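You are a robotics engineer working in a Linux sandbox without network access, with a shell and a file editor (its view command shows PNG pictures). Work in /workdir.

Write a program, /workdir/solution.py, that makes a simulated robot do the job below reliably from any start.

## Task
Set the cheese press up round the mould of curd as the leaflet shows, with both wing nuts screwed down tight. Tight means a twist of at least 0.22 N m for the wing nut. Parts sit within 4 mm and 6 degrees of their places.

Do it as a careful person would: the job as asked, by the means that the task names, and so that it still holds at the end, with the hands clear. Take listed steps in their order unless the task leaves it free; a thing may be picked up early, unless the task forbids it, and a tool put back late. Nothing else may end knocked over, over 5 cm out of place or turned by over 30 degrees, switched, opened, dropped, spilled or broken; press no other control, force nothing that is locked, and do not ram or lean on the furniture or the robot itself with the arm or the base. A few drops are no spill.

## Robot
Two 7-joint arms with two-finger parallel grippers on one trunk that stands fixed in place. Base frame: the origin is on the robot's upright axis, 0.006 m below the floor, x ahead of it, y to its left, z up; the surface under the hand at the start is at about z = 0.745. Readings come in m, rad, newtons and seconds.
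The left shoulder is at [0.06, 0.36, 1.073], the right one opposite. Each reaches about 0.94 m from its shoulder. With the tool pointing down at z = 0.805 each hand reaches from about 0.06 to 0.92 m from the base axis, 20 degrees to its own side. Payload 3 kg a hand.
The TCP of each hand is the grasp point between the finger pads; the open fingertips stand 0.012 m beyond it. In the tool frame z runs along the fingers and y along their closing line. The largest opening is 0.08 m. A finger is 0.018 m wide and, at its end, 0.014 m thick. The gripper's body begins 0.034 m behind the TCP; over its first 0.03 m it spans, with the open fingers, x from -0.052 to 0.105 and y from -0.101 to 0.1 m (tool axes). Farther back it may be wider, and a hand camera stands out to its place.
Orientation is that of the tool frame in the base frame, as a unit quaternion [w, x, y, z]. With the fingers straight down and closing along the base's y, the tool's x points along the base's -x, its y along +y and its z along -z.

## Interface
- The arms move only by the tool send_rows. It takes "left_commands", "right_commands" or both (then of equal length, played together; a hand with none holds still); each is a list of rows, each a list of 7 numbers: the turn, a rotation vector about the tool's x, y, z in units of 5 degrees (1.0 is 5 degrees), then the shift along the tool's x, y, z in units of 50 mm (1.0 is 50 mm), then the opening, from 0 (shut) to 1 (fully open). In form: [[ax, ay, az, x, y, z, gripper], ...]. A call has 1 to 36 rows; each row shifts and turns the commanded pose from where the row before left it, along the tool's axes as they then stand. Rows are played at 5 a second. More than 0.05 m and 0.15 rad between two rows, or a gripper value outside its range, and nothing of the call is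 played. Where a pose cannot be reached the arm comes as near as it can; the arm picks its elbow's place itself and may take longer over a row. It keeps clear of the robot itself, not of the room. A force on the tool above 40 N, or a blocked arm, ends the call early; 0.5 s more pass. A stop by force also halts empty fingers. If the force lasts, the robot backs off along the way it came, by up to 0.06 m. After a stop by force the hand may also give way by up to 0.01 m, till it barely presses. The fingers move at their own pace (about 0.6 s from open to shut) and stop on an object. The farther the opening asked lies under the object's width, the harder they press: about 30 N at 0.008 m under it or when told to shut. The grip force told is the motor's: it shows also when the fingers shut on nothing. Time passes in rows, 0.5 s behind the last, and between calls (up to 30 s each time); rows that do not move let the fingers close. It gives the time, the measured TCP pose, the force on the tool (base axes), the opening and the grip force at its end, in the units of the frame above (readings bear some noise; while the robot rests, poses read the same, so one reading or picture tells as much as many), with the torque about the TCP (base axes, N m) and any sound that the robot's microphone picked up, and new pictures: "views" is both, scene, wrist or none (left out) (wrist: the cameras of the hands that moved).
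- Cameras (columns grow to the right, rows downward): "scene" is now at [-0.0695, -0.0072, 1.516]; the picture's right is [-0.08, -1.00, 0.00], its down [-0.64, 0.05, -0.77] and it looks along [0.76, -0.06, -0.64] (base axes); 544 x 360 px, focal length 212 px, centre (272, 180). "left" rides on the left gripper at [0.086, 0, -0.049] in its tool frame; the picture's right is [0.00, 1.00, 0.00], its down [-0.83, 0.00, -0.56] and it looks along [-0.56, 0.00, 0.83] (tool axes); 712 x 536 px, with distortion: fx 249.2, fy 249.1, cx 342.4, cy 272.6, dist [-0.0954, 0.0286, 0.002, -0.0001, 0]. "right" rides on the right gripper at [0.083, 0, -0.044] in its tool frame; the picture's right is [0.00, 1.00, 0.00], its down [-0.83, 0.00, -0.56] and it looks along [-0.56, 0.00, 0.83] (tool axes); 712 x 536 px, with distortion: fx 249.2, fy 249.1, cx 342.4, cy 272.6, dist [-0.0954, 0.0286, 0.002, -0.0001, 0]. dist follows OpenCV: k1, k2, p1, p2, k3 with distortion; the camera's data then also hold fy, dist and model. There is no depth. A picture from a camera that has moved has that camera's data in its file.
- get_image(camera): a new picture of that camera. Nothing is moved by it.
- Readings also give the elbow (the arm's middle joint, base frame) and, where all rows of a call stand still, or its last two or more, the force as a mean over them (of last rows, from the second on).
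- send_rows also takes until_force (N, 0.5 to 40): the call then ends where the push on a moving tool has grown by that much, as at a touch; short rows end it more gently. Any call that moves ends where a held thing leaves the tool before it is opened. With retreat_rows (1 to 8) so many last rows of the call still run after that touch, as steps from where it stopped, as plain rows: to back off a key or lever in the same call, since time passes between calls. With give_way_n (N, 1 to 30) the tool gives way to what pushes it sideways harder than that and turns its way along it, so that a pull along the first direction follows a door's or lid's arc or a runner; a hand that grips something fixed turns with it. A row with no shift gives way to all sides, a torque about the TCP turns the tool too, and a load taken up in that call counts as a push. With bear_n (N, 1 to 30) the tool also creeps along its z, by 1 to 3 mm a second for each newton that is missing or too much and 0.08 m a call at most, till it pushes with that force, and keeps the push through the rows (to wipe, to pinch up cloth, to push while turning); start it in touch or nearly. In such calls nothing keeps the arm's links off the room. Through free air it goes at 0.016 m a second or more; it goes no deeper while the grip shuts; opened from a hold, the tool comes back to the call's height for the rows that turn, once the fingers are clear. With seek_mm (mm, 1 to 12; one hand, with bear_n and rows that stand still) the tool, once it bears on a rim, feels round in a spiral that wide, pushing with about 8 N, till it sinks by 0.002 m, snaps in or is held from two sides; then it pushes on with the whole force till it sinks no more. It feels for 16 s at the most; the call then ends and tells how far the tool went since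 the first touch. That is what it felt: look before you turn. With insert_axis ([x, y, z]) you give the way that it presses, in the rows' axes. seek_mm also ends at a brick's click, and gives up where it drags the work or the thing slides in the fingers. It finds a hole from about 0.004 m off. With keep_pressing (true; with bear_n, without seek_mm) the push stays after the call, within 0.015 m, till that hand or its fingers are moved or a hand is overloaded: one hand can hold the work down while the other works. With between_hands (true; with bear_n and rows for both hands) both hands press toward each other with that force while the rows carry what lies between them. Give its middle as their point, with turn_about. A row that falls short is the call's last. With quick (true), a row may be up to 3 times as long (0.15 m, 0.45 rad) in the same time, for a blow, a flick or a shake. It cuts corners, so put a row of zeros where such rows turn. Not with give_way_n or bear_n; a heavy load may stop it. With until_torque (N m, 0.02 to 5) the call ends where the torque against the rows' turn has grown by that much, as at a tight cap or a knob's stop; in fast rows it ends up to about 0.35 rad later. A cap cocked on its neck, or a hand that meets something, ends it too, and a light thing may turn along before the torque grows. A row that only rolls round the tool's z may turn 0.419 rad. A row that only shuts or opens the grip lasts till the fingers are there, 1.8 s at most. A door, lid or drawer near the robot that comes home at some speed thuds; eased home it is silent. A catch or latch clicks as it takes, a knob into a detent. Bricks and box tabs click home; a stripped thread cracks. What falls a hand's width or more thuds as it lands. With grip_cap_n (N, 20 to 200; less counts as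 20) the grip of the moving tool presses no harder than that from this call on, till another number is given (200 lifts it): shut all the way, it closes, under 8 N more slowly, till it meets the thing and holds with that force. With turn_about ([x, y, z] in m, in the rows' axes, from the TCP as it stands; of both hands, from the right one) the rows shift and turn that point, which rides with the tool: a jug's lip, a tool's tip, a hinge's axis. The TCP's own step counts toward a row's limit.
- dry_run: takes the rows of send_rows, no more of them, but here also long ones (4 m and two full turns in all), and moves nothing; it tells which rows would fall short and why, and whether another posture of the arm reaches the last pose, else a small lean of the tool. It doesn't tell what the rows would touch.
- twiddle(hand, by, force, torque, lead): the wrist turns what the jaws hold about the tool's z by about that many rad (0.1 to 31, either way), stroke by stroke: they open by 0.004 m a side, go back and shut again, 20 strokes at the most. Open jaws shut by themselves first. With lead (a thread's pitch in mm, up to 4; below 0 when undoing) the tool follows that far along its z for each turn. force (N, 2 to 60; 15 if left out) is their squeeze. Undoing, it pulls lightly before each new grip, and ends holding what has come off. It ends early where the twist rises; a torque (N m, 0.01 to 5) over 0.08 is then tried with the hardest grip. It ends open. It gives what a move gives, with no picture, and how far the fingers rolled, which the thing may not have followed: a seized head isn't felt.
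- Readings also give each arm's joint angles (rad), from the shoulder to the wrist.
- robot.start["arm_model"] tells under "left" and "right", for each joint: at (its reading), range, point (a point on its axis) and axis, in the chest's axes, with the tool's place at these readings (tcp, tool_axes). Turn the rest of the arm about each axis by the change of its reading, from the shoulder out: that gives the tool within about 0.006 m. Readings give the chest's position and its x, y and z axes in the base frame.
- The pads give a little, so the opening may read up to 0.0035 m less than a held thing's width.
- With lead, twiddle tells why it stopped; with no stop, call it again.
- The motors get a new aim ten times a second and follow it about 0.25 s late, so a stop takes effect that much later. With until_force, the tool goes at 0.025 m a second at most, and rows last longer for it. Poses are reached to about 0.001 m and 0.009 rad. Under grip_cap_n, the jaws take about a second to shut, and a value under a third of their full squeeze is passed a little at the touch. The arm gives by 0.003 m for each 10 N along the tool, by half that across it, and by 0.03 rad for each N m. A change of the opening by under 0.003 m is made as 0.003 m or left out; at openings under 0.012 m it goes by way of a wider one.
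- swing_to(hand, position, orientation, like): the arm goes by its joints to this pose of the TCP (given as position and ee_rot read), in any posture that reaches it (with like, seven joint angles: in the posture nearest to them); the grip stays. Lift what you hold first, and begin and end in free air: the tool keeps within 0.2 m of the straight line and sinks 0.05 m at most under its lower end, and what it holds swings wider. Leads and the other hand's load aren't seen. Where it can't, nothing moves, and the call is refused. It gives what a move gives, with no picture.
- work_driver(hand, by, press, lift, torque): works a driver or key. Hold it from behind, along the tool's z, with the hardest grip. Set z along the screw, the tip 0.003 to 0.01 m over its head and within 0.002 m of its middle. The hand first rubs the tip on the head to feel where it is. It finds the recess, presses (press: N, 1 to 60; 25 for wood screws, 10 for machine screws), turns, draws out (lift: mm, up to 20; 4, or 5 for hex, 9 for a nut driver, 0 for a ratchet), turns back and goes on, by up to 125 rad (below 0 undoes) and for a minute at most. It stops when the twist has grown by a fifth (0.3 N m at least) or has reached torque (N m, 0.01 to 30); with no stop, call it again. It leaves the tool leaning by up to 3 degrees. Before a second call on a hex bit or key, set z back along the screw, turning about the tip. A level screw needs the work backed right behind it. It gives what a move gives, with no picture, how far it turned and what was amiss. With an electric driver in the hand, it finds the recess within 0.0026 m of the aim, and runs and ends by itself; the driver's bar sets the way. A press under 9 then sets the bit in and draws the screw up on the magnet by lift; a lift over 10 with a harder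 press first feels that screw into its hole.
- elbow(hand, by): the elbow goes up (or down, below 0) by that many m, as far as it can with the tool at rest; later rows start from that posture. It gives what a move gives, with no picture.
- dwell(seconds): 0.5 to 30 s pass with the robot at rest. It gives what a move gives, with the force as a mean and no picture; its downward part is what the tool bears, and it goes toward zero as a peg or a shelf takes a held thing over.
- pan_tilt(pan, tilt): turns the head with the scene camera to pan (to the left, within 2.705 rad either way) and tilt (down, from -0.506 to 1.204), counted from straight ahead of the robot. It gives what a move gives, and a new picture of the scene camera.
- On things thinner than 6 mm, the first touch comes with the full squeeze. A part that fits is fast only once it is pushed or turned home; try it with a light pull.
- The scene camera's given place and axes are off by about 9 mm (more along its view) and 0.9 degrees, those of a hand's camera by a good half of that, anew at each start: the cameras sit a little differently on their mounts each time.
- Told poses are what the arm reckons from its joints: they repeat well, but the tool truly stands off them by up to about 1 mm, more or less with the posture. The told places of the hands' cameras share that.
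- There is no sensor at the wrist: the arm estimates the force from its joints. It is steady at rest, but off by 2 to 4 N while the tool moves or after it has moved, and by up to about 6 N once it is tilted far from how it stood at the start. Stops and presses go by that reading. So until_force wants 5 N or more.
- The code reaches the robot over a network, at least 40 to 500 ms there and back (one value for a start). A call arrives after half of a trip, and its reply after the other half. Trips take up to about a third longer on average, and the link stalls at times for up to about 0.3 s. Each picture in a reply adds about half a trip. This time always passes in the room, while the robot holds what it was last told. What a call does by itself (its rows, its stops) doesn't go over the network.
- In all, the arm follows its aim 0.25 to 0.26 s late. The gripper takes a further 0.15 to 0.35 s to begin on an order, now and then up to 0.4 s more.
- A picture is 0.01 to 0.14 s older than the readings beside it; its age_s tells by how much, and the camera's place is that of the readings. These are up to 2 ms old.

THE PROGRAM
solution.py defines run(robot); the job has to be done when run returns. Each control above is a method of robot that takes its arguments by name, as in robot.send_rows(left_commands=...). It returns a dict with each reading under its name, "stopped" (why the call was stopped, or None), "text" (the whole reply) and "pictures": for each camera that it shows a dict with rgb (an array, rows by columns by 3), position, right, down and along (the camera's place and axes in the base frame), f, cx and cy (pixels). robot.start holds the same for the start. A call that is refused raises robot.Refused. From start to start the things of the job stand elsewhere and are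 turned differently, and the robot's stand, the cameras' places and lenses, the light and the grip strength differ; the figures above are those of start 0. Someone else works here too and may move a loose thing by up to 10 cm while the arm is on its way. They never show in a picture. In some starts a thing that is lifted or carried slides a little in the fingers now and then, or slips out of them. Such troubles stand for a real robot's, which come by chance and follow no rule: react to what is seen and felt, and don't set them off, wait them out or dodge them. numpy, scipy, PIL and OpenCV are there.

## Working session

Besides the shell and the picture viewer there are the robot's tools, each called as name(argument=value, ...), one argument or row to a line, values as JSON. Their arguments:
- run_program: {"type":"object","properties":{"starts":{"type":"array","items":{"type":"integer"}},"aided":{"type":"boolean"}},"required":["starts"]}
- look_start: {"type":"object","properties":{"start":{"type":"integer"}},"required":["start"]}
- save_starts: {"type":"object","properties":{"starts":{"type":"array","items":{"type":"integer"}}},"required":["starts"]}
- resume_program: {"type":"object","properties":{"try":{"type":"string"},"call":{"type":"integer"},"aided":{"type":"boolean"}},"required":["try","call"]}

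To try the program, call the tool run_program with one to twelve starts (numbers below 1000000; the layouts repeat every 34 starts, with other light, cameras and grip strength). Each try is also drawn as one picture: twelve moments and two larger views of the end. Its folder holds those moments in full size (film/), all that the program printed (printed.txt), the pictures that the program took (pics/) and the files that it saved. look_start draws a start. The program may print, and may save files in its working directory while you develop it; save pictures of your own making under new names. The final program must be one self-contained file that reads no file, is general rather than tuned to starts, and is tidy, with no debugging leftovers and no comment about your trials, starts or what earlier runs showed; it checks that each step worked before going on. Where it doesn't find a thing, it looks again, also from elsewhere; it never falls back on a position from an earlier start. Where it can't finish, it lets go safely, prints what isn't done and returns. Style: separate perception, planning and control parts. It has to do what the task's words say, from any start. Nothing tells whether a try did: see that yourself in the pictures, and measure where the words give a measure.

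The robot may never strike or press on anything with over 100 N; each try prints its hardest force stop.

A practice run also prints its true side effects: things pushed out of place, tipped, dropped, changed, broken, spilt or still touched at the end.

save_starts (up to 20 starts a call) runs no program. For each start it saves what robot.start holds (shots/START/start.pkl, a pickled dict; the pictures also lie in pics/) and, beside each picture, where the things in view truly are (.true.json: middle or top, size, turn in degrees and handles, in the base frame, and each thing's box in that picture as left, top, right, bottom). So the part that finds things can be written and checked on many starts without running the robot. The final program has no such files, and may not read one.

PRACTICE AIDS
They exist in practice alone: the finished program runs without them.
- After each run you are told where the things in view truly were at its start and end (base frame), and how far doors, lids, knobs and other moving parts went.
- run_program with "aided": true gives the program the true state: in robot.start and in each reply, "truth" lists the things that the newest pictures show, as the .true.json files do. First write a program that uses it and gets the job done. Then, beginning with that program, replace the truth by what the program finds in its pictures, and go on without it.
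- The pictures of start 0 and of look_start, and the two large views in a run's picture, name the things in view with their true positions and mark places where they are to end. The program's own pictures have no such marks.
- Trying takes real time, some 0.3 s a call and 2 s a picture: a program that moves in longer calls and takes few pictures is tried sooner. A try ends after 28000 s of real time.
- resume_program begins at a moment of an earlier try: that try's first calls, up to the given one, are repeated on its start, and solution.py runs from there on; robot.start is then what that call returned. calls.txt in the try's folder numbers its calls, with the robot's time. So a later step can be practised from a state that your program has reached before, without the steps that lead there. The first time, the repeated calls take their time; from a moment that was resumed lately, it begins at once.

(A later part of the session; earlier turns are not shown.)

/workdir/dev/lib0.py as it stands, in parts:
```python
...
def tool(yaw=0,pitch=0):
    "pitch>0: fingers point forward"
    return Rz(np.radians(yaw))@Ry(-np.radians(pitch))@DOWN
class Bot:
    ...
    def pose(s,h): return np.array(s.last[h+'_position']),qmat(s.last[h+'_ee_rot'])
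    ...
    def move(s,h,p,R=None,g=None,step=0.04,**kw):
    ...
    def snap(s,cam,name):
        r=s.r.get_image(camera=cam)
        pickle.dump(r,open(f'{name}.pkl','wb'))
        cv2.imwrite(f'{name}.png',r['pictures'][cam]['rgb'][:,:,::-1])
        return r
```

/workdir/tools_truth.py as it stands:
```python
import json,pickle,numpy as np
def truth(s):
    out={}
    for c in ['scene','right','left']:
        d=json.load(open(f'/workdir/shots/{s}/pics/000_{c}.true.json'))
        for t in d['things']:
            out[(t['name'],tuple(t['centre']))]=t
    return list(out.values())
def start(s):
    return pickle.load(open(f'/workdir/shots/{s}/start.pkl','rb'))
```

View /tmp/m.png

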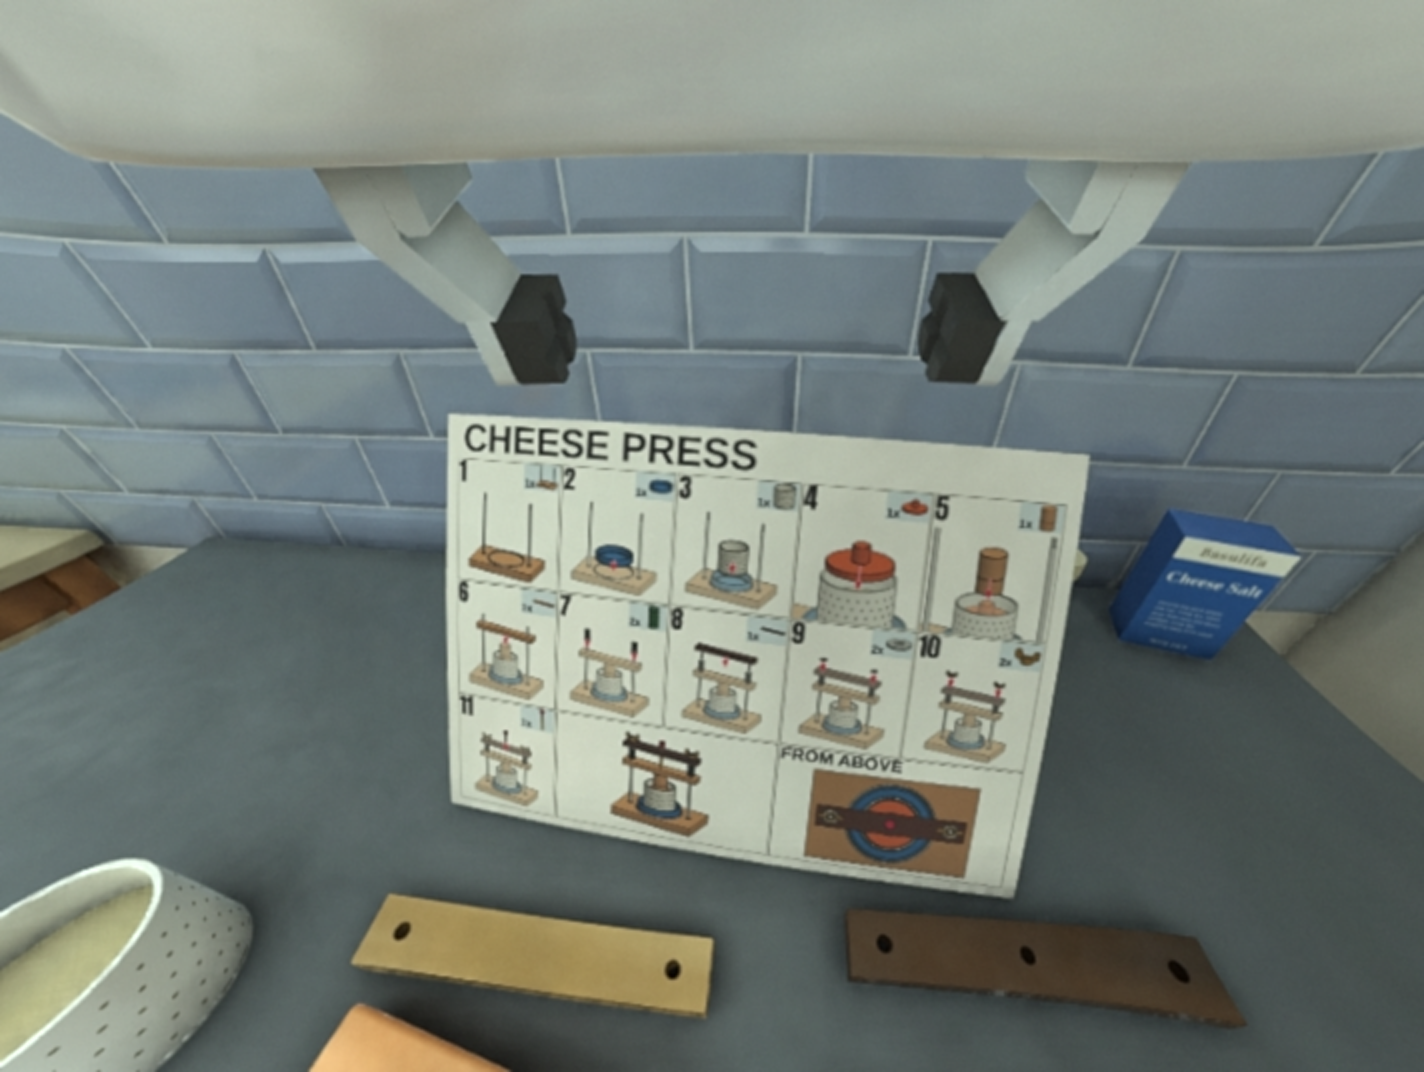

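View /workdir/runs/003_start0/film.png

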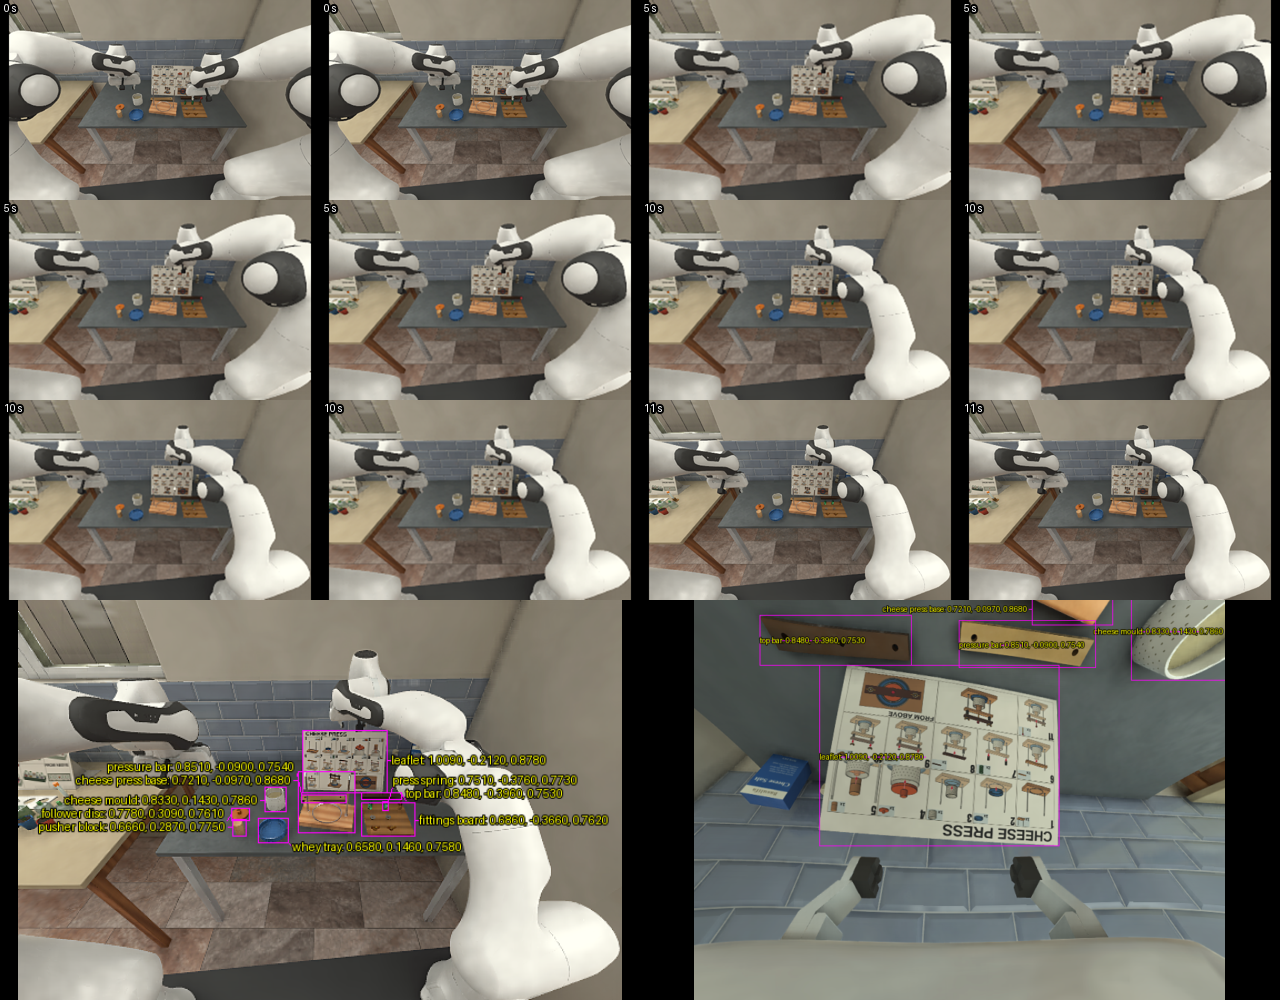

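```bash
cd /workdir; cat dev/lib0.py > solution.py; cat >> solution.py <<'E'
def run(robot):
    b=Bot(robot)
    b.move('left',[0.62,0.2,0.92],tool(0,0)); b.snap('left','l0')
    b.move('left',[0.66,0.146,0.83],tool(0,0)); b.snap('left','l1')
    b.move('left',[0.666,0.287,0.88],tool(0,0))
    b.move('left',[0.666,0.287,0.84],tool(0,0)); b.snap('left','l2')
    b.move('left',[0.778,0.309,0.84],tool(0,0)); b.snap('left','l3')
    b.move('left',[0.778,0.309,0.88],tool(0,0))
    b.move('left',[0.833,0.143,0.88],tool(0,0)); b.snap('left','l4')
    b.move('left',[0.55,0.35,1.1],tool(0,0))
    b.move('right',[0.66,-0.36,0.88],tool(0,0)); b.snap('right','r0')
    b.move('right',[0.616,-0.365,0.80],tool(0,0)); b.snap('right','r1')
    b.move('right',[0.681,-0.37,0.80],tool(0,0)); b.snap('right','r2')
    b.move('right',[0.70,-0.40,0.85],tool(0,0)); b.snap('right','r3')
    b.move('right',[0.70,-0.40,1.05],tool(0,0))
    b.move('right',[0.70,-0.184,1.02],tool(0,0)); b.snap('right','r4')
    b.move('right',[0.721,-0.097,1.02],tool(-15,0)); b.snap('right','r5')
    b.move('right',[0.85,-0.22,1.15],tool(0,20))
    b.move('right',[1.0,-0.14,1.10],tool(-9,35)); b.snap('right','a0')
    b.move('right',[1.0,-0.30,1.10],tool(-9,35)); b.snap('right','a1')
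E
```

```text
(no output)
```

run_program(
  starts=[0],
  aided=true,
)

```text
start 0: the program ran to its end; ended at 35 s after 31 calls; force stops 0; side effects: none; picture: runs/004_start0/film.png
truly, at the start (base frame, m): cheese press base middle [0.721, -0.097, 0.868], turned -105.0 degrees; whey tray middle [0.658, 0.146, 0.758], turned -108.0 degrees; cheese mould middle [0.833, 0.143, 0.786], turned -64.0 degrees; follower disc middle [0.778, 0.309, 0.761], turned -109.0 degrees; pusher block middle [0.666, 0.287, 0.775], turned -117.0 degrees; pressure bar middle [0.851, -0.09, 0.754], turned -95.0 degrees; gauge pin middle [0.745, -0.446, 0.794], turned -95.0 degrees; press spring middle [0.756, -0.306, 0.773], turned -95.0 degrees; press spring middle [0.751, -0.376, 0.773], turned -95.0 degrees; top bar middle [0.848, -0.396, 0.753], turned -95.0 degrees; steel washer middle [0.687, -0.3, 0.765], turned -95.0 degrees; steel washer middle [0.681, -0.37, 0.765], turned -95.0 degrees; wing nut middle [0.622, -0.295, 0.764], turned -95.0 degrees; wing nut middle [0.616, -0.365, 0.764], turned -95.0 degrees; fittings board middle [0.686, -0.366, 0.762], turned -95.0 degrees
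truly, at the end (base frame, m): cheese press base middle [0.721, -0.097, 0.868], turned -105.0 degrees; whey tray middle [0.658, 0.146, 0.758], turned -108.0 degrees; cheese mould middle [0.833, 0.143, 0.786], turned -64.0 degrees; follower disc middle [0.778, 0.309, 0.761], turned -109.0 degrees; pusher block middle [0.666, 0.287, 0.775], turned -117.0 degrees; pressure bar middle [0.851, -0.09, 0.754], turned -95.0 degrees; top bar middle [0.848, -0.396, 0.753], turned -95.0 degrees; leaflet middle [1.009, -0.212, 0.878], turned -99.0 degrees
left to [0.62 0.2  0.92] err mm [ 0.1 -0.1  0.1] deg [ 0.11 -0.11 -0.11] F [-0.3, -1.6, 1.9] w 0.0801 t 1.5
left to [0.66  0.146 0.83 ] err mm [-0.9  0.5 -0.6] deg [-0.11  0.11 -0.11] F [0.8, -0.2, 1.2] w 0.0801 t 3.2
left to [0.666 0.287 0.88 ] err mm [ 0.8 -1.3 -0.5] deg [0.11 0.   0.11] F [0.0, 0.2, 0.7] w 0.0801 t 5.2
left to [0.666 0.287 0.84 ] err mm [0.6 0.1 2.1] deg [0. 0. 0.] F [0.6, -1.2, 0.5] w 0.0801 t 6.2
left to [0.778 0.309 0.84 ] err mm [-0.2  0.  -1.1] deg [0.   0.23 0.  ] F [-1.0, 0.4, 1.1] w 0.0801 t 8.0
left to [0.778 0.309 0.88 ] err mm [-0.2  0.  -0.2] deg [-0.11 -0.11  0.  ] F [0.0, 0.7, 0.2] w 0.0801 t 9.6
left to [0.833 0.143 0.88 ] err mm [-0.4 -0.1  0.4] deg [-0.11 -0.11  0.11] F [0.5, 0.0, 0.1] w 0.0801 t 11.8
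left to [0.55 0.35 1.1 ] err mm [ 0.6  0.1 -0.7] deg [ 0.   -0.11  0.  ] F [-1.0, -1.4, 0.6] w 0.0801 t 16.0
right to [ 0.66 -0.36  0.88] err mm [0.5 0.2 0.5] deg [0.   0.11 0.  ] F [0.8, -0.3, 0.5] w 0.0801 t 18.0
right to [ 0.616 -0.365  0.8  ] err mm [-0.4  0.5 -0.7] deg [0. 0. 0.] F [1.7, 0.5, 0.8] w 0.0801 t 19.7
right to [ 0.681 -0.37   0.8  ] err mm [ 0.1 -0.6  0. ] deg [ 0.    0.11 -0.11] F [-0.2, 0.4, 1.2] w 0.0801 t 21.5
right to [ 0.7  -0.4   0.85] err mm [-0.3  0.6  0.7] deg [-0.11  0.    0.  ] F [-0.4, -0.4, -1.3] w 0.0801 t 23.1
right to [ 0.7  -0.4   1.05] err mm [-0.8  0.2  0.2] deg [ 0.   -0.23  0.  ] F [0.5, 0.7, -0.1] w 0.0801 t 25.3
right to [ 0.7   -0.184  1.02 ] err mm [ 0.7  0.1 -0.3] deg [ 0.34 -0.11  0.11] F [-1.9, -1.9, -0.3] w 0.0801 t 27.3
right to [ 0.721 -0.097  1.02 ] err mm [0.  0.4 0.2] deg [-0.18  0.37 -0.07] F [1.3, -0.6, 0.4] w 0.0801 t 29.3
right to [ 0.85 -0.22  1.15] err mm [-0.9 -0.1  0.2] deg [-0.13 -0.04 -0.09] F [-0.3, 1.1, 0.4] w 0.0801 t 31.7
right to [ 1.   -0.14  1.1 ] err mm [-104.6  -56.2   34.9] deg [-3.08 10.13 -5.61] F [0.2, -1.3, 2.9] w 0.0801 t 33.0
right to [ 1.  -0.3  1.1] err mm [-100.6   97.1   32.7] deg [-2.95  9.56 -5.04] F [0.1, -1.3, 0.1] w 0.0801 t 34.4
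```

```bash
cd /workdir; cat > dev/mont.py <<'E'
import sys,cv2,numpy as np
def mont(ims,cols,out='/tmp/m.png',scale=1):
    h=max(i.shape[0] for i in ims); w=max(i.shape[1] for i in ims)
    ims=[cv2.copyMakeBorder(i if i.ndim==3 else cv2.cvtColor(i,cv2.COLOR_GRAY2BGR),0,h-i.shape[0],0,w-i.shape[1],cv2.BORDER_CONSTANT) for i in ims]
    while len(ims)%cols: ims.append(np.zeros_like(ims[0]))
    m=np.vstack([np.hstack(ims[i:i+cols]) for i in range(0,len(ims),cols)])
    if scale!=1: m=cv2.resize(m,None,fx=scale,fy=scale,interpolation=cv2.INTER_CUBIC if scale>1 else cv2.INTER_AREA)
    cv2.imwrite(out,m)
if __name__=='__main__':
    out=sys.argv[1]; cols=int(sys.argv[2]); sc=float(sys.argv[3])
    ims=[]
    for f in sys.argv[4:]:
        im=cv2.imread(f)
        if im.shape[0]==536: im=im[::-1,::-1].copy()[70:]
        cv2.putText(im,f.split('/')[-1],(3,14),0,0.5,(0,255,255),1); ims.append(im)
    mont(ims,cols,out,sc)
E
cd runs/004_start0; python3 ../../dev/mont.py /tmp/m.png 2 1.1 l0.png l1.png l2.png l3.png l4.png r0.png;  python3 ../../dev/mont.py /tmp/m2.png 2 1.1 r1.png r2.png r3.png r4.png r5.png a0.png
```

```text
(no output)
```

View /tmp/m.png

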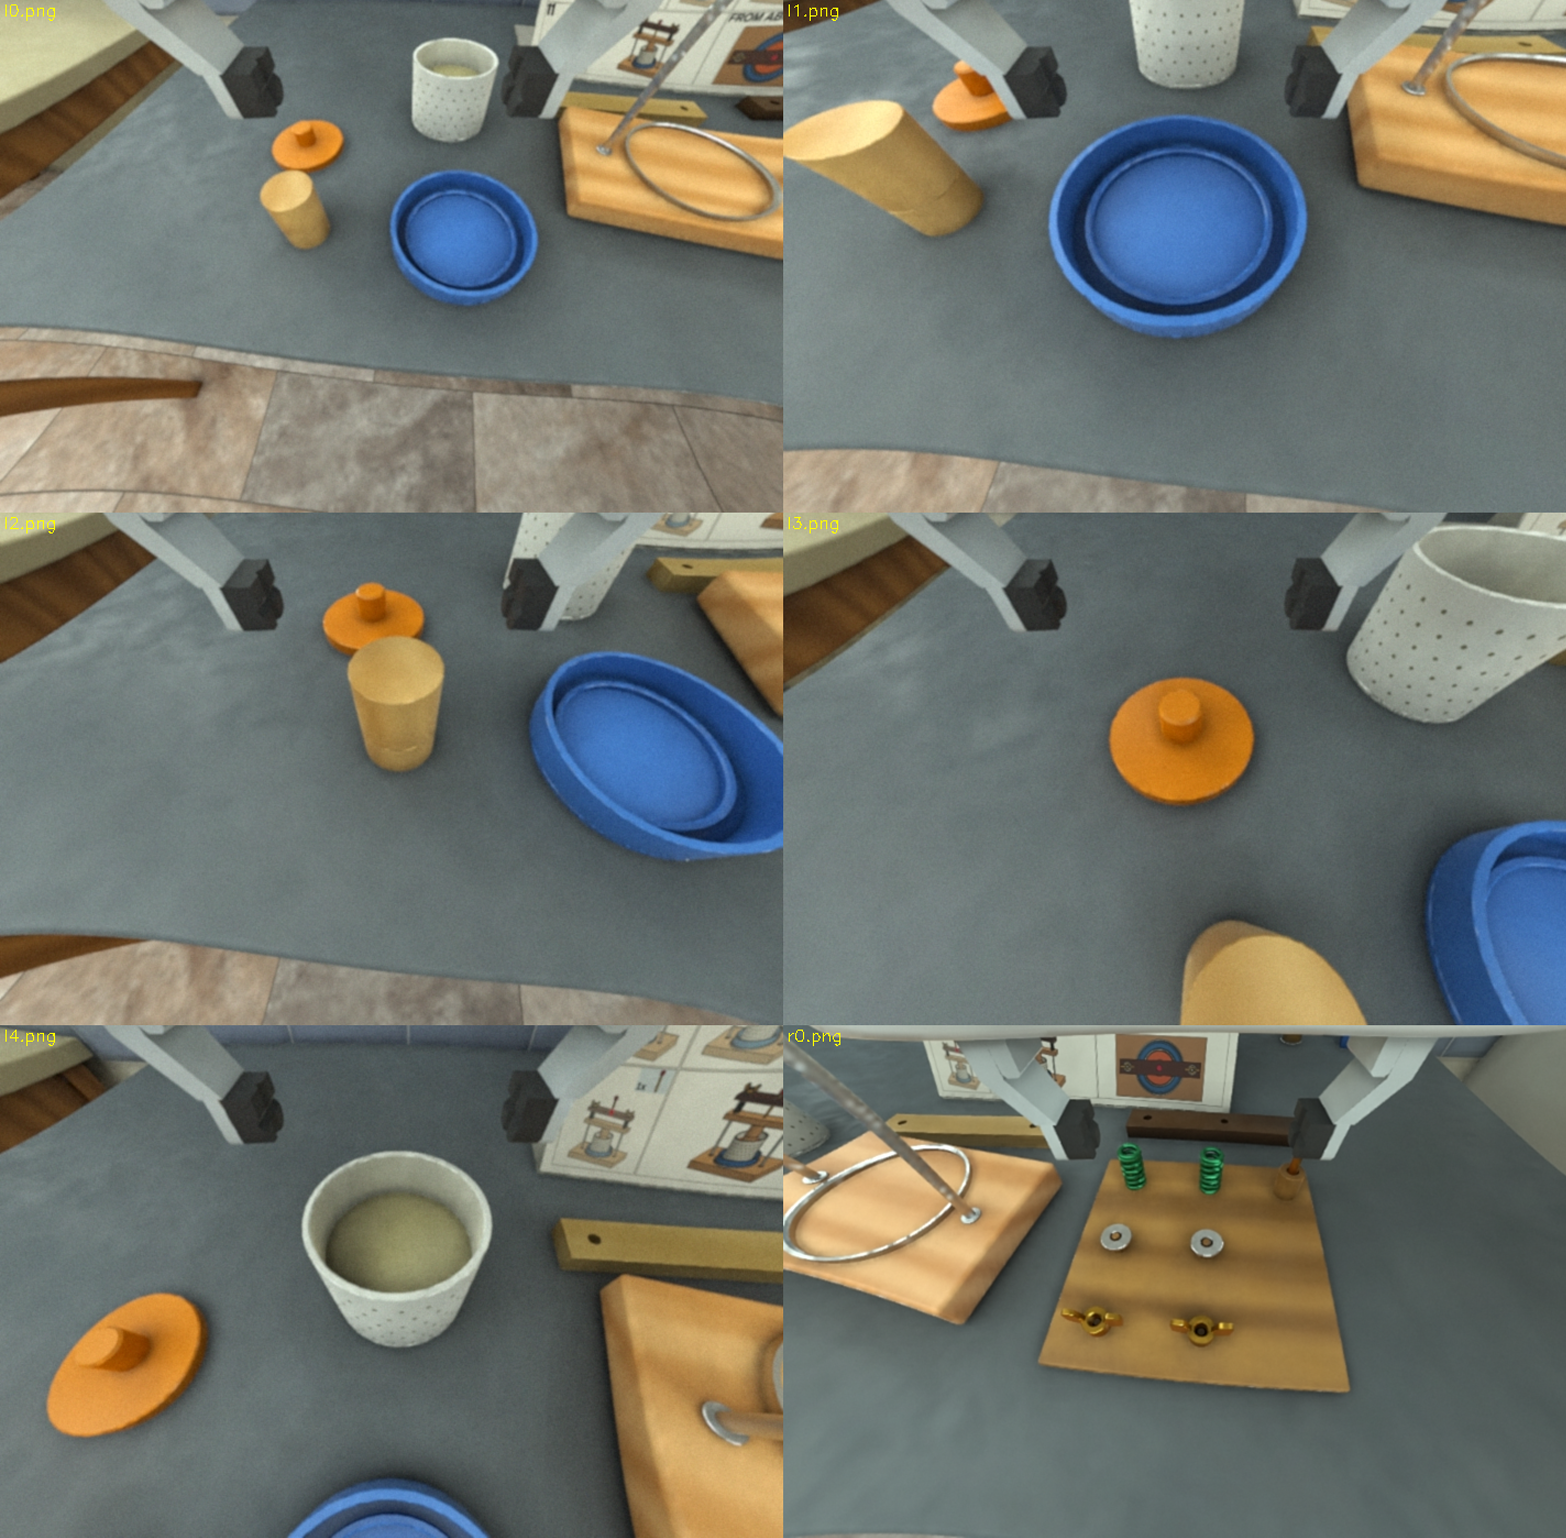

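View /tmp/m2.png

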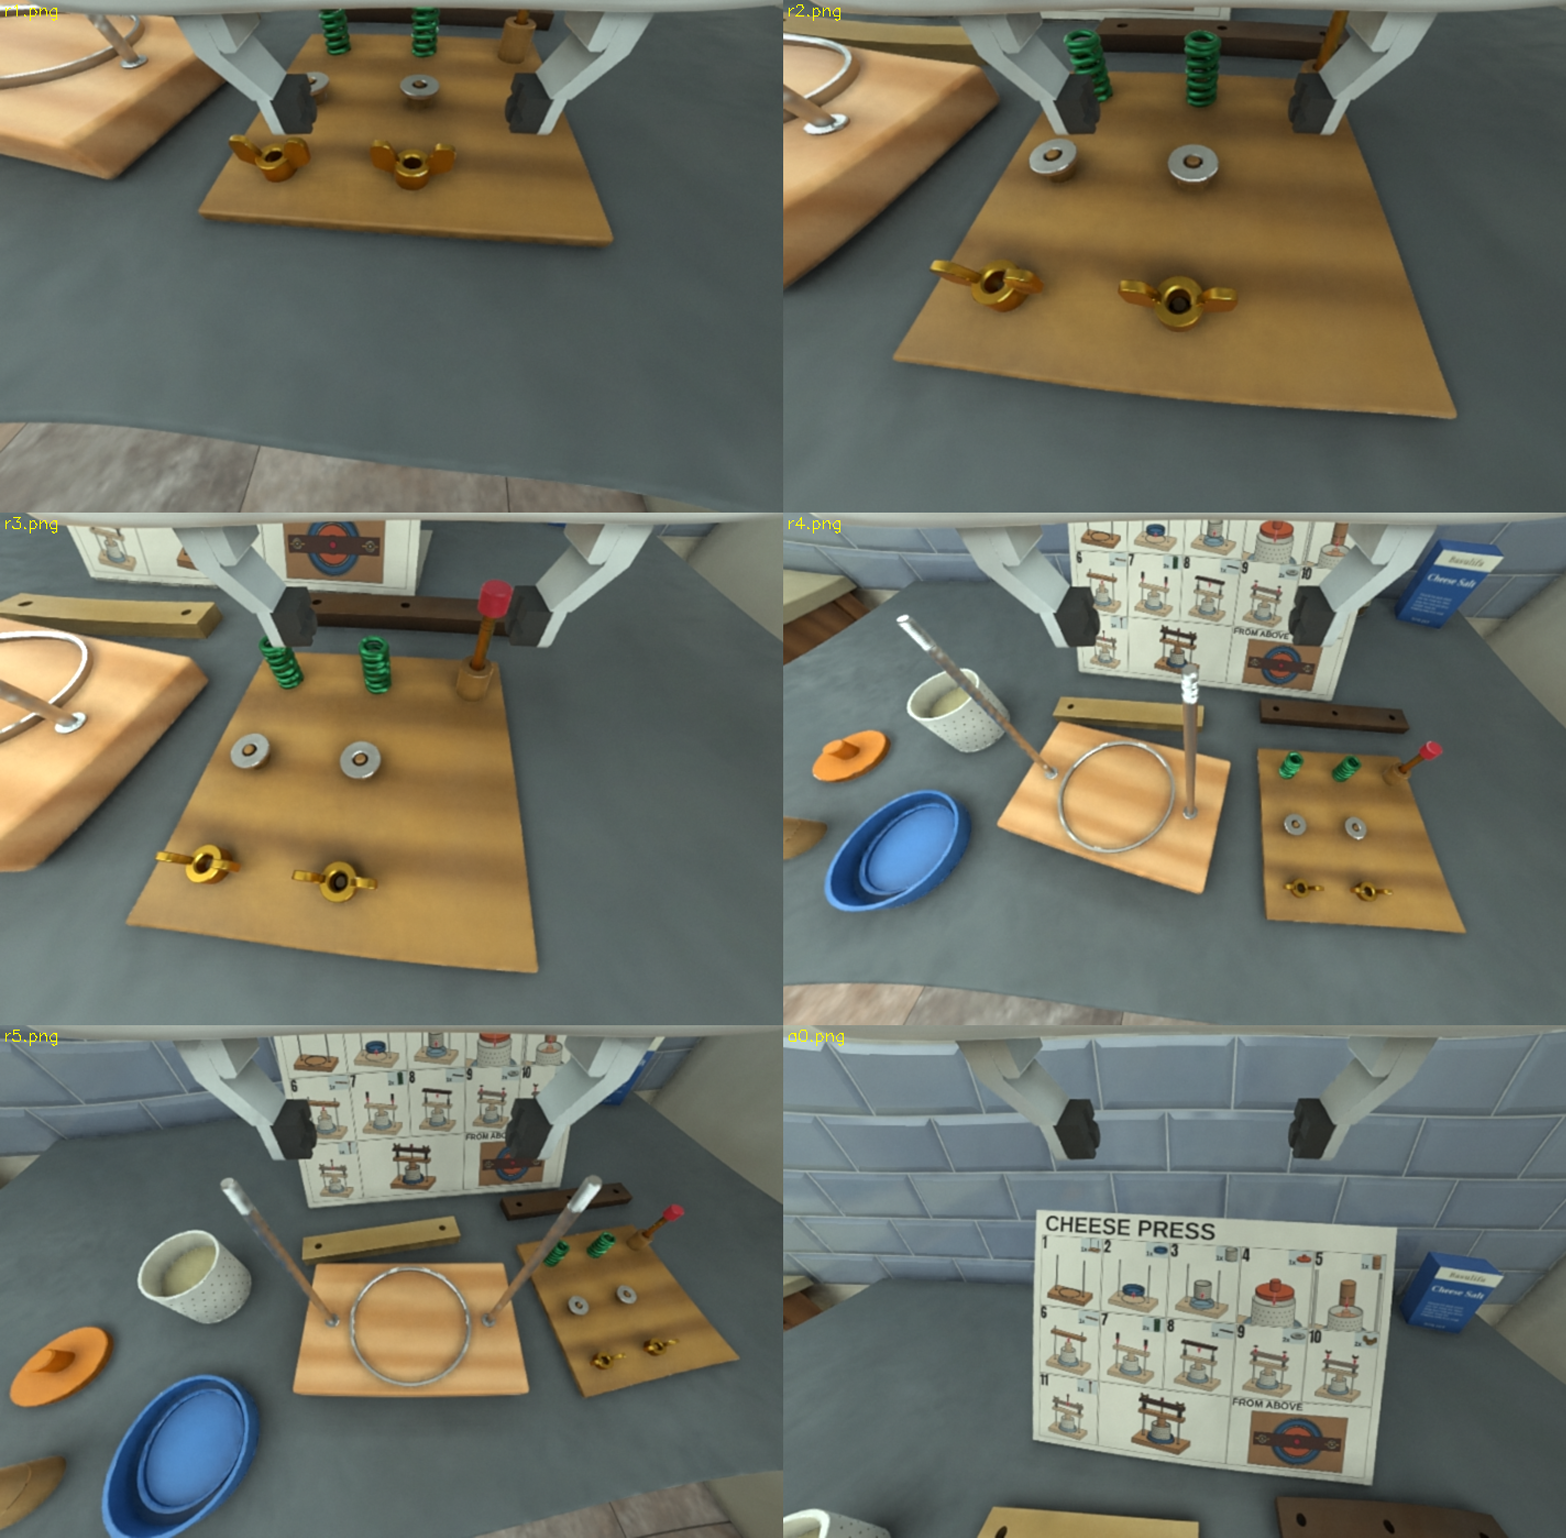

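```bash
cd /workdir; mv tools_truth.py dev/; cd dev; python3 -c "
from tools_truth import *
SL=np.array([.06,.36]);SR=np.array([.06,-.36])
for s in range(34):
    T={t['name']:t for t in truth(s)}
    o=f'{s:2d} z{T[\"top bar\"][\"foot_top_z\"][0]:.3f}'
    for n in ['pressure bar','top bar']:
        c=np.array(T[n]['centre'][:2]);a=np.radians(T[n]['yaw']);u=np.array([np.cos(a),np.sin(a)])
        o+=' | '+n[:3]
        for S in ((SL,SR) if n[0]=='p' else (SR,)):
            d=c-S
            o+=f' {np.linalg.norm(d):.3f}/{min(np.linalg.norm(d+k*u) for k in (-.09,0,.09)):.3f}/{np.degrees(np.arcsin(abs(d@u)/np.linalg.norm(d))):2.0f}'
    o+=' |'
    for n in ['cheese mould','follower disc','cheese press base']: o+=f' {n[7:11]} {np.linalg.norm(T[n][\"centre\"][:2]-SL):.3f}'
    n='cheese press base';c=np.array(T[n]['centre'][:2]);a=np.radians(T[n]['yaw']);u=np.array([np.cos(a),np.sin(a)])
    o+=f' R: {np.linalg.norm(c-SR):.3f} lrod {np.linalg.norm(c-.09*u-SR):.3f}'
    print(o)
"
cd ..; cat dev/lib0.py > solution.py; cat >> solution.py <<'E'
def run(robot):
    b=Bot(robot)
    b.move('left',[0.55,0.3,1.1],tool(0,0))
    for h in ('left','right'):
        for g in (0.66,0.33,0.0,1.0):
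            b.move(h,b.pose(h)[0],g=g); b.last=robot.dwell(seconds=1); b.snap(h,f'g_{h}_{g}')
    b.move('right',[0.5,-0.12,1.15],tool(90,45))
    i=0
    for z in (1.13,1.22):
      for yaw in (0,-45,-90,45,90):
        b.move('left',[0.5,0.06,z],tool(yaw,0)); b.snap('right',f'h{i}'); i+=1
    b.move('left',[0.55,0.35,1.1],tool(0,0))
    b.move('right',[0.5,-0.35,1.1],tool(0,0))
    i=0
    for p,yaw,pitch in [((.62,-.36,.95),0,0),((.66,-.36,.88),40,0),((.66,-.38,.88),-40,0),((.70,-.40,.88),0,-25),((.66,-.38,.86),0,20),((.68,-.40,.88),85,0),((.68,-.40,1.05),85,0),((.70,-.2,1.03),75,0),((.70,-.184,1.01),0,0),((.70,-.184,1.01),-45,0),((.72,-.1,1.04),-15,-20),((.6,-.4,1.1),0,0)]:
        b.move('right',p,tool(yaw,pitch)); b.last=robot.dwell(seconds=.5); b.snap('right',f'cr{i}'); i+=1
    i=0
    for p,yaw,pitch in [((.62,.2,.95),0,0),((.66,.2,.88),40,0),((.66,.2,.88),-40,0),((.70,.2,.90),0,-25),((.66,.22,.86),0,20),((.68,.22,.88),-85,0),((.68,.2,1.05),-85,0),((.74,0.0,1.03),-105,0),((.744,-.01,1.01),0,0),((.744,-.01,1.01),-45,0),((.68,-.05,1.04),-15,-10),((.6,.3,1.1),0,0)]:
        b.move('left',p,tool(yaw,pitch)); b.last=robot.dwell(seconds=.5); b.snap('left',f'cl{i}'); i+=1
    print('\n'*3000)
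E
```

```text
 0 z0.745 | pre 0.910/0.876/25 0.836/0.804/24 | top 0.789/0.789/ 2 | moul 0.803 r di 0.720 pres 0.804 R: 0.711 lrod 0.769
 1 z0.748 | pre 0.826/0.771/41 0.873/0.863/ 9 | top 0.856/0.837/16 | moul 0.753 r di 0.628 pres 0.696 R: 0.719 lrod 0.752
 2 z0.741 | pre 0.858/0.819/28 0.841/0.812/22 | top 0.823/0.821/ 5 | moul 0.819 r di 0.727 pres 0.714 R: 0.708 lrod 0.754
 3 z0.741 | pre 0.885/0.861/18 0.836/0.793/31 | top 0.791/0.778/11 | moul 0.756 r di 0.763 pres 0.758 R: 0.734 lrod 0.784
 4 z0.743 | pre 0.825/0.809/13 0.886/0.836/36 | top 0.819/0.815/ 6 | moul 0.745 r di 0.767 pres 0.694 R: 0.727 lrod 0.775
 5 z0.734 | pre 0.899/0.857/31 0.853/0.830/18 | top 0.798/0.792/ 7 | moul 0.842 r di 0.653 pres 0.732 R: 0.716 lrod 0.757
 6 z0.744 | pre 0.817/0.783/25 0.822/0.785/27 | top 0.782/0.776/ 7 | moul 0.815 r di 0.774 pres 0.686 R: 0.693 lrod 0.762
 7 z0.739 | pre 0.934/0.895/28 0.860/0.835/19 | top 0.798/0.767/23 | moul 0.830 r di 0.688 pres 0.741 R: 0.682 lrod 0.747
 8 z0.733 | pre 0.878/0.844/25 0.842/0.809/24 | top 0.855/0.852/ 5 | moul 0.793 r di 0.764 pres 0.769 R: 0.704 lrod 0.761
 9 z0.730 | pre 0.834/0.795/29 0.868/0.839/21 | top 0.815/0.815/ 1 | moul 0.693 r di 0.707 pres 0.723 R: 0.733 lrod 0.772
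10 z0.749 | pre 0.873/0.837/26 0.914/0.884/22 | top 0.842/0.830/11 | moul 0.697 r di 0.716 pres 0.716 R: 0.780 lrod 0.818
11 z0.745 | pre 0.872/0.853/16 0.882/0.837/33 | top 0.856/0.841/13 | moul 0.813 r di 0.712 pres 0.731 R: 0.692 lrod 0.715
12 z0.746 | pre 0.863/0.832/23 0.858/0.822/26 | top 0.806/0.800/ 7 | moul 0.752 r di 0.699 pres 0.748 R: 0.752 lrod 0.798
13 z0.744 | pre 0.867/0.853/12 0.892/0.842/36 | top 0.792/0.792/ 3 | moul 0.753 r di 0.754 pres 0.725 R: 0.719 lrod 0.744
14 z0.736 | pre 0.815/0.786/22 0.920/0.883/27 | top 0.824/0.815/ 8 | moul 0.679 r di 0.734 pres 0.665 R: 0.746 lrod 0.816
15 z0.730 | pre 0.833/0.784/36 0.877/0.859/14 | top 0.829/0.829/ 0 | moul 0.699 r di 0.733 pres 0.695 R: 0.739 lrod 0.791
16 z0.747 | pre 0.846/0.816/22 0.904/0.868/26 | top 0.838/0.832/ 7 | moul 0.737 r di 0.708 pres 0.697 R: 0.772 lrod 0.792
17 z0.740 | pre 0.894/0.874/15 0.818/0.771/34 | top 0.755/0.750/ 6 | moul 0.767 r di 0.747 pres 0.741 R: 0.684 lrod 0.746
18 z0.735 | pre 0.934/0.905/21 0.867/0.832/26 | top 0.846/0.825/17 | moul 0.766 r di 0.763 pres 0.764 R: 0.727 lrod 0.789
19 z0.747 | pre 0.885/0.880/ 6 0.862/0.790/55 | top 0.772/0.771/ 4 | moul 0.744 r di 0.660 pres 0.703 R: 0.705 lrod 0.760
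20 z0.746 | pre 0.890/0.861/22 0.820/0.782/28 | top 0.721/0.711/10 | moul 0.793 r di 0.677 pres 0.748 R: 0.671 lrod 0.717
21 z0.734 | pre 0.855/0.799/40 0.849/0.839/10 | top 0.786/0.786/ 3 | moul 0.752 r di 0.651 pres 0.706 R: 0.695 lrod 0.731
22 z0.733 | pre 0.911/0.899/10 0.838/0.786/38 | top 0.767/0.762/ 6 | moul 0.857 r di 0.723 pres 0.784 R: 0.671 lrod 0.731
23 z0.741 | pre 0.883/0.844/29 0.864/0.838/20 | top 0.843/0.838/ 6 | moul 0.799 r di 0.788 pres 0.710 R: 0.713 lrod 0.758
24 z0.732 | pre 0.873/0.831/30 0.851/0.826/19 | top 0.764/0.763/ 4 | moul 0.822 r di 0.772 pres 0.758 R: 0.685 lrod 0.731
25 z0.737 | pre 0.907/0.901/ 6 0.872/0.815/41 | top 0.802/0.797/ 7 | moul 0.887 r di 0.747 pres 0.763 R: 0.709 lrod 0.771
26 z0.745 | pre 0.866/0.824/31 0.917/0.896/16 | top 0.842/0.842/ 0 | moul 0.742 r di 0.731 pres 0.699 R: 0.740 lrod 0.769
27 z0.732 | pre 0.841/0.808/24 0.898/0.865/25 | top 0.840/0.828/11 | moul 0.820 r di 0.757 pres 0.688 R: 0.782 lrod 0.815
28 z0.736 | pre 0.885/0.852/25 0.819/0.785/25 | top 0.795/0.793/ 5 | moul 0.787 r di 0.831 pres 0.748 R: 0.723 lrod 0.764
29 z0.732 | pre 0.823/0.774/35 0.907/0.890/14 | top 0.875/0.867/ 8 | moul 0.773 r di 0.693 pres 0.679 R: 0.785 lrod 0.834
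30 z0.730 | pre 0.887/0.861/20 0.822/0.781/30 | top 0.794/0.788/ 7 | moul 0.844 r di 0.818 pres 0.731 R: 0.692 lrod 0.749
31 z0.736 | pre 0.840/0.808/24 0.876/0.841/25 | top 0.776/0.776/ 2 | moul 0.714 r di 0.729 pres 0.747 R: 0.757 lrod 0.809
32 z0.744 | pre 0.826/0.800/20 0.917/0.877/29 | top 0.783/0.783/ 0 | moul 0.722 r di 0.651 pres 0.722 R: 0.768 lrod 0.802
33 z0.736 | pre 0.834/0.800/25 0.870/0.836/25 | top 0.819/0.797/18 | moul 0.789 r di 0.682 pres 0.710 R: 0.759 lrod 0.814
```

run_program(
  starts=[0],
  aided=true,
)

```text
start 0: the program ran to its end; ended at 176 s after 120 calls; force stops 0; side effects: none; picture: runs/005_start0/film.png
truly, at the start (base frame, m): cheese press base middle [0.721, -0.097, 0.868], turned -105.0 degrees; whey tray middle [0.658, 0.146, 0.758], turned -108.0 degrees; cheese mould middle [0.833, 0.143, 0.786], turned -64.0 degrees; follower disc middle [0.778, 0.309, 0.761], turned -109.0 degrees; pusher block middle [0.666, 0.287, 0.775], turned -117.0 degrees; pressure bar middle [0.851, -0.09, 0.754], turned -95.0 degrees; gauge pin middle [0.745, -0.446, 0.794], turned -95.0 degrees; press spring middle [0.756, -0.306, 0.773], turned -95.0 degrees; press spring middle [0.751, -0.376, 0.773], turned -95.0 degrees; top bar middle [0.848, -0.396, 0.753], turned -95.0 degrees; steel washer middle [0.687, -0.3, 0.765], turned -95.0 degrees; steel washer middle [0.681, -0.37, 0.765], turned -95.0 degrees; wing nut middle [0.622, -0.295, 0.764], turned -95.0 degrees; wing nut middle [0.616, -0.365, 0.764], turned -95.0 degrees; fittings board middle [0.686, -0.366, 0.762], turned -95.0 degrees
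truly, at the end (base frame, m): cheese press base middle [0.721, -0.097, 0.868], turned -105.0 degrees; whey tray middle [0.658, 0.146, 0.758], turned -108.0 degrees; cheese mould middle [0.833, 0.143, 0.786], turned -64.0 degrees; follower disc middle [0.778, 0.309, 0.761], turned -109.0 degrees; pusher block middle [0.666, 0.287, 0.775], turned -117.0 degrees; pressure bar middle [0.851, -0.09, 0.754], turned -95.0 degrees; gauge pin middle [0.745, -0.446, 0.794], turned -95.0 degrees; press spring middle [0.756, -0.306, 0.773], turned -95.0 degrees; press spring middle [0.751, -0.376, 0.773], turned -95.0 degrees; top bar middle [0.848, -0.396, 0.753], turned -95.0 degrees; steel washer middle [0.687, -0.3, 0.765], turned -95.0 degrees; steel washer middle [0.681, -0.37, 0.765], turned -95.0 degrees; wing nut middle [0.622, -0.295, 0.764], turned -95.0 degrees; wing nut middle [0.616, -0.365, 0.764], turned -95.0 degrees; fittings board middle [0.686, -0.366, 0.762], turned -95.0 degrees
```

```bash
cd /workdir/runs/005_start0; grep -v '^$' printed.txt | awk 'NR>9' | cut -c1-110 | grep -E 'STOP|[0-9]{2}\.[0-9]* .*deg' | head; python3 ../../dev/mont.py /tmp/m.png 3 0.75 h{0..8}.png
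```

```text
(no output)
```

View /tmp/m.png

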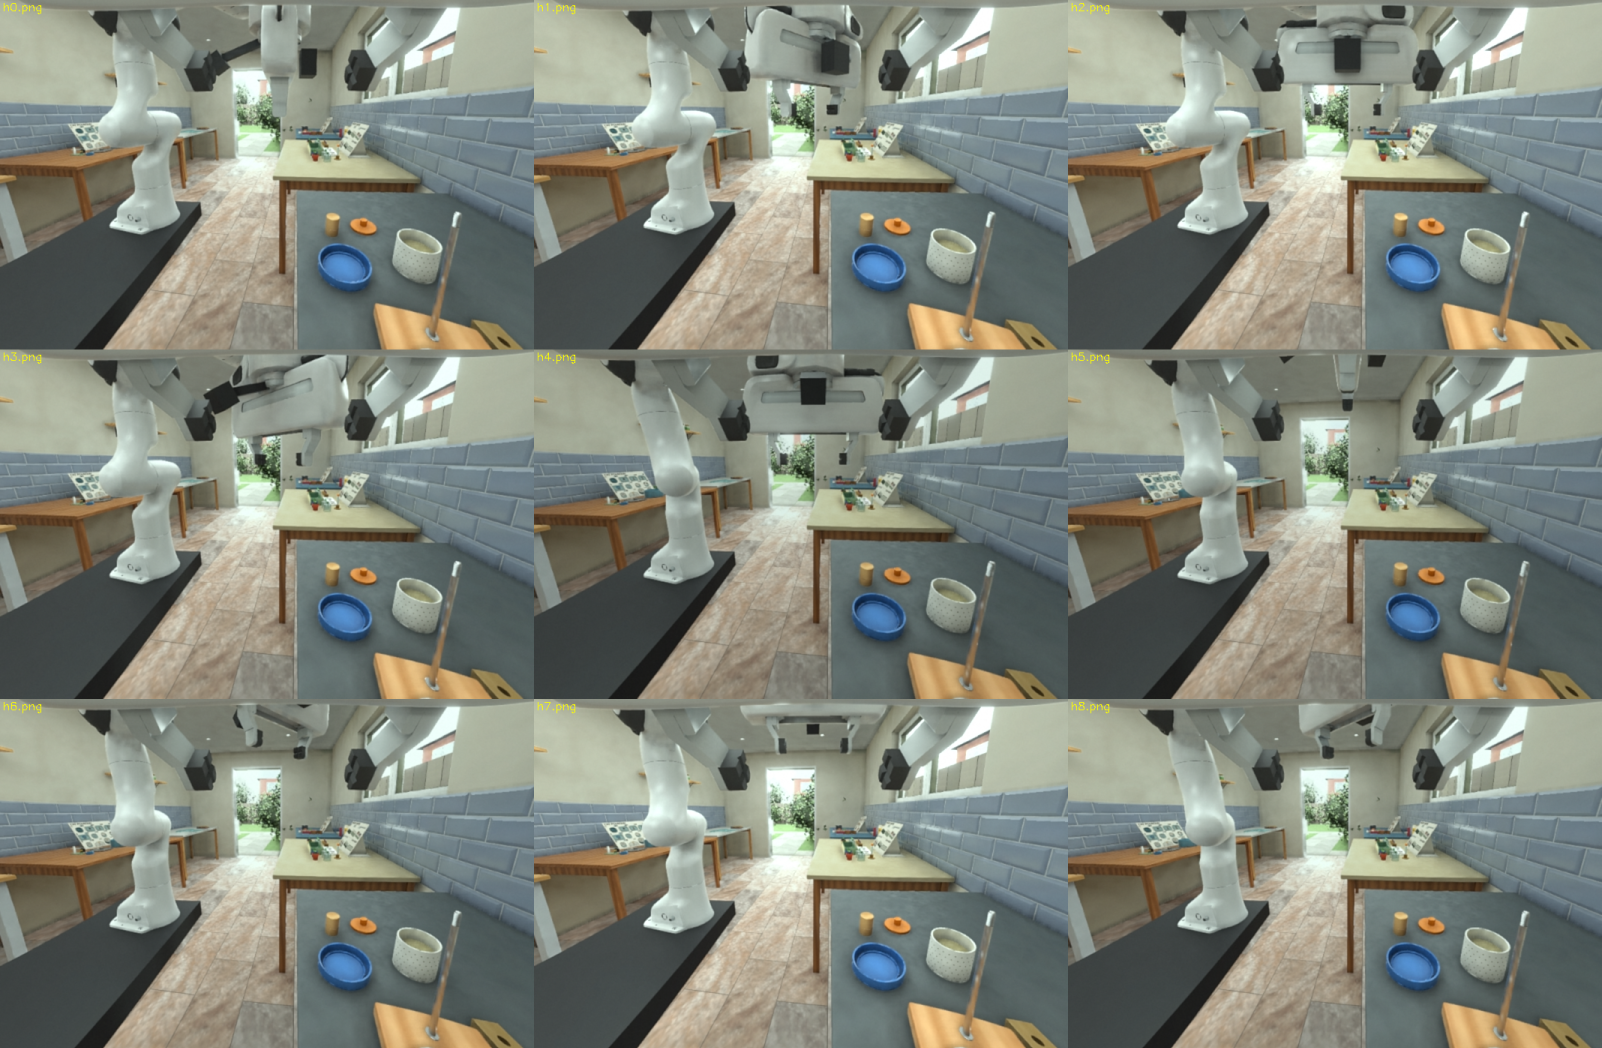

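```bash
cd /workdir; cat dev/lib0.py > solution.py; cat >> solution.py <<'E'
def run(robot):
    b=Bot(robot)
    b.move('left',[0.55,0.3,1.1],tool(0,0))
    b.move('right',[0.5,-0.12,1.15],tool(90,56))
    i=0
    for (y,z,yaw,g) in ((.03,1.06,0,1),(.03,1.06,90,1),(.03,1.06,-90,0),(-.07,1.09,-90,0.3),(-.07,1.09,-90,0.0),(.2,0.95,-90,1),(.2,0.95,0,1)):
        b.move('left',[0.5,y,z],tool(yaw,0),g=g); b.last=robot.dwell(seconds=1); r=b.snap('right',f'h{i}'); pickle.dump(b.last,open(f's{i}.pkl','wb')); i+=1
    print(r.keys())
    print('\n'*3000)
E
cat > dev/cam.py <<'E'
import numpy as np,cv2,pickle
from scipy.spatial.transform import Rotation as Rot
def qmat(q): return Rot.from_quat([q[1],q[2],q[3],q[0]]).as_matrix()
class View:
    def __init__(s,p,corr=None):
        s.rgb=p['rgb']; s.p0=np.array(p['position']); 
        s.R0=Rot.from_matrix(np.array([p['right'],p['down'],p['along']]).T).as_matrix()
        s.K=np.array([[p['f'],0,p['cx']],[0,p.get('fy',p['f']),p['cy']],[0,0,1]]); s.dist=np.array(p.get('dist',np.zeros(5)))
        s.set(np.zeros(6) if corr is None else corr)
    def set(s,c): s.R=s.R0@Rot.from_rotvec(c[:3]).as_matrix(); s.p=s.p0+s.R0@c[3:6]
    def proj(s,P):
        c=(np.asarray(P)-s.p)@s.R; x=c[...,0]/c[...,2]; y=c[...,1]/c[...,2]; r=x*x+y*y; k1,k2,p1,p2,k3=s.dist
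        k=1+k1*r+k2*r*r
        xd=x*k+2*p1*x*y+p2*(r+2*x*x); yd=y*k+p1*(r+2*y*y)+2*p2*x*y
        return np.stack([xd*s.K[0,0]+s.K[0,2],yd*s.K[1,1]+s.K[1,2]],-1)
    def ray(s,uv):
        n=cv2.undistortPointsIter(np.array(uv,float).reshape(-1,1,2),s.K,s.dist,None,None,(3,40,1e-9))[:,0]
        d=np.c_[n,np.ones(len(n))]@s.R.T; return d/np.linalg.norm(d,axis=1)[:,None]
    def ortho(s,o,ex,ey,xr,yr,res,grid=0.01):
        xs=np.arange(xr[0],xr[1],res); ys=np.arange(yr[0],yr[1],res)
        P=np.array(o)+xs[None,:,None]*np.array(ex)+ys[:,None,None]*np.array(ey)
        uv=s.proj(P).astype(np.float32)
        im=cv2.remap(s.rgb[:,:,::-1],uv[...,0],uv[...,1],cv2.INTER_CUBIC)
        if grid:
            ov=im.copy()
            for x in np.arange(np.ceil(xr[0]/grid),xr[1]/grid):
                c=int(round((x*grid-xr[0])/res)); cv2.line(ov,(c,0),(c,len(ys)),(0,0,255) if x%5==0 else (0,255,255),1)
            for y in np.arange(np.ceil(yr[0]/grid),yr[1]/grid):
                c=int(round((y*grid-yr[0])/res)); cv2.line(ov,(0,c),(len(xs),c),(0,0,255) if y%5==0 else (0,255,255),1)
            im=cv2.addWeighted(im,.7,ov,.3,0); cv2.circle(im,(int(round(-xr[0]/res)),int(round(-yr[0]/res))),2,(255,0,255),-1)
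        return im
def load(f,corr=None):
    r=pickle.load(open(f,'rb')); return View(list(r['pictures'].values())[0],corr)
E
```

```text
(no output)
```

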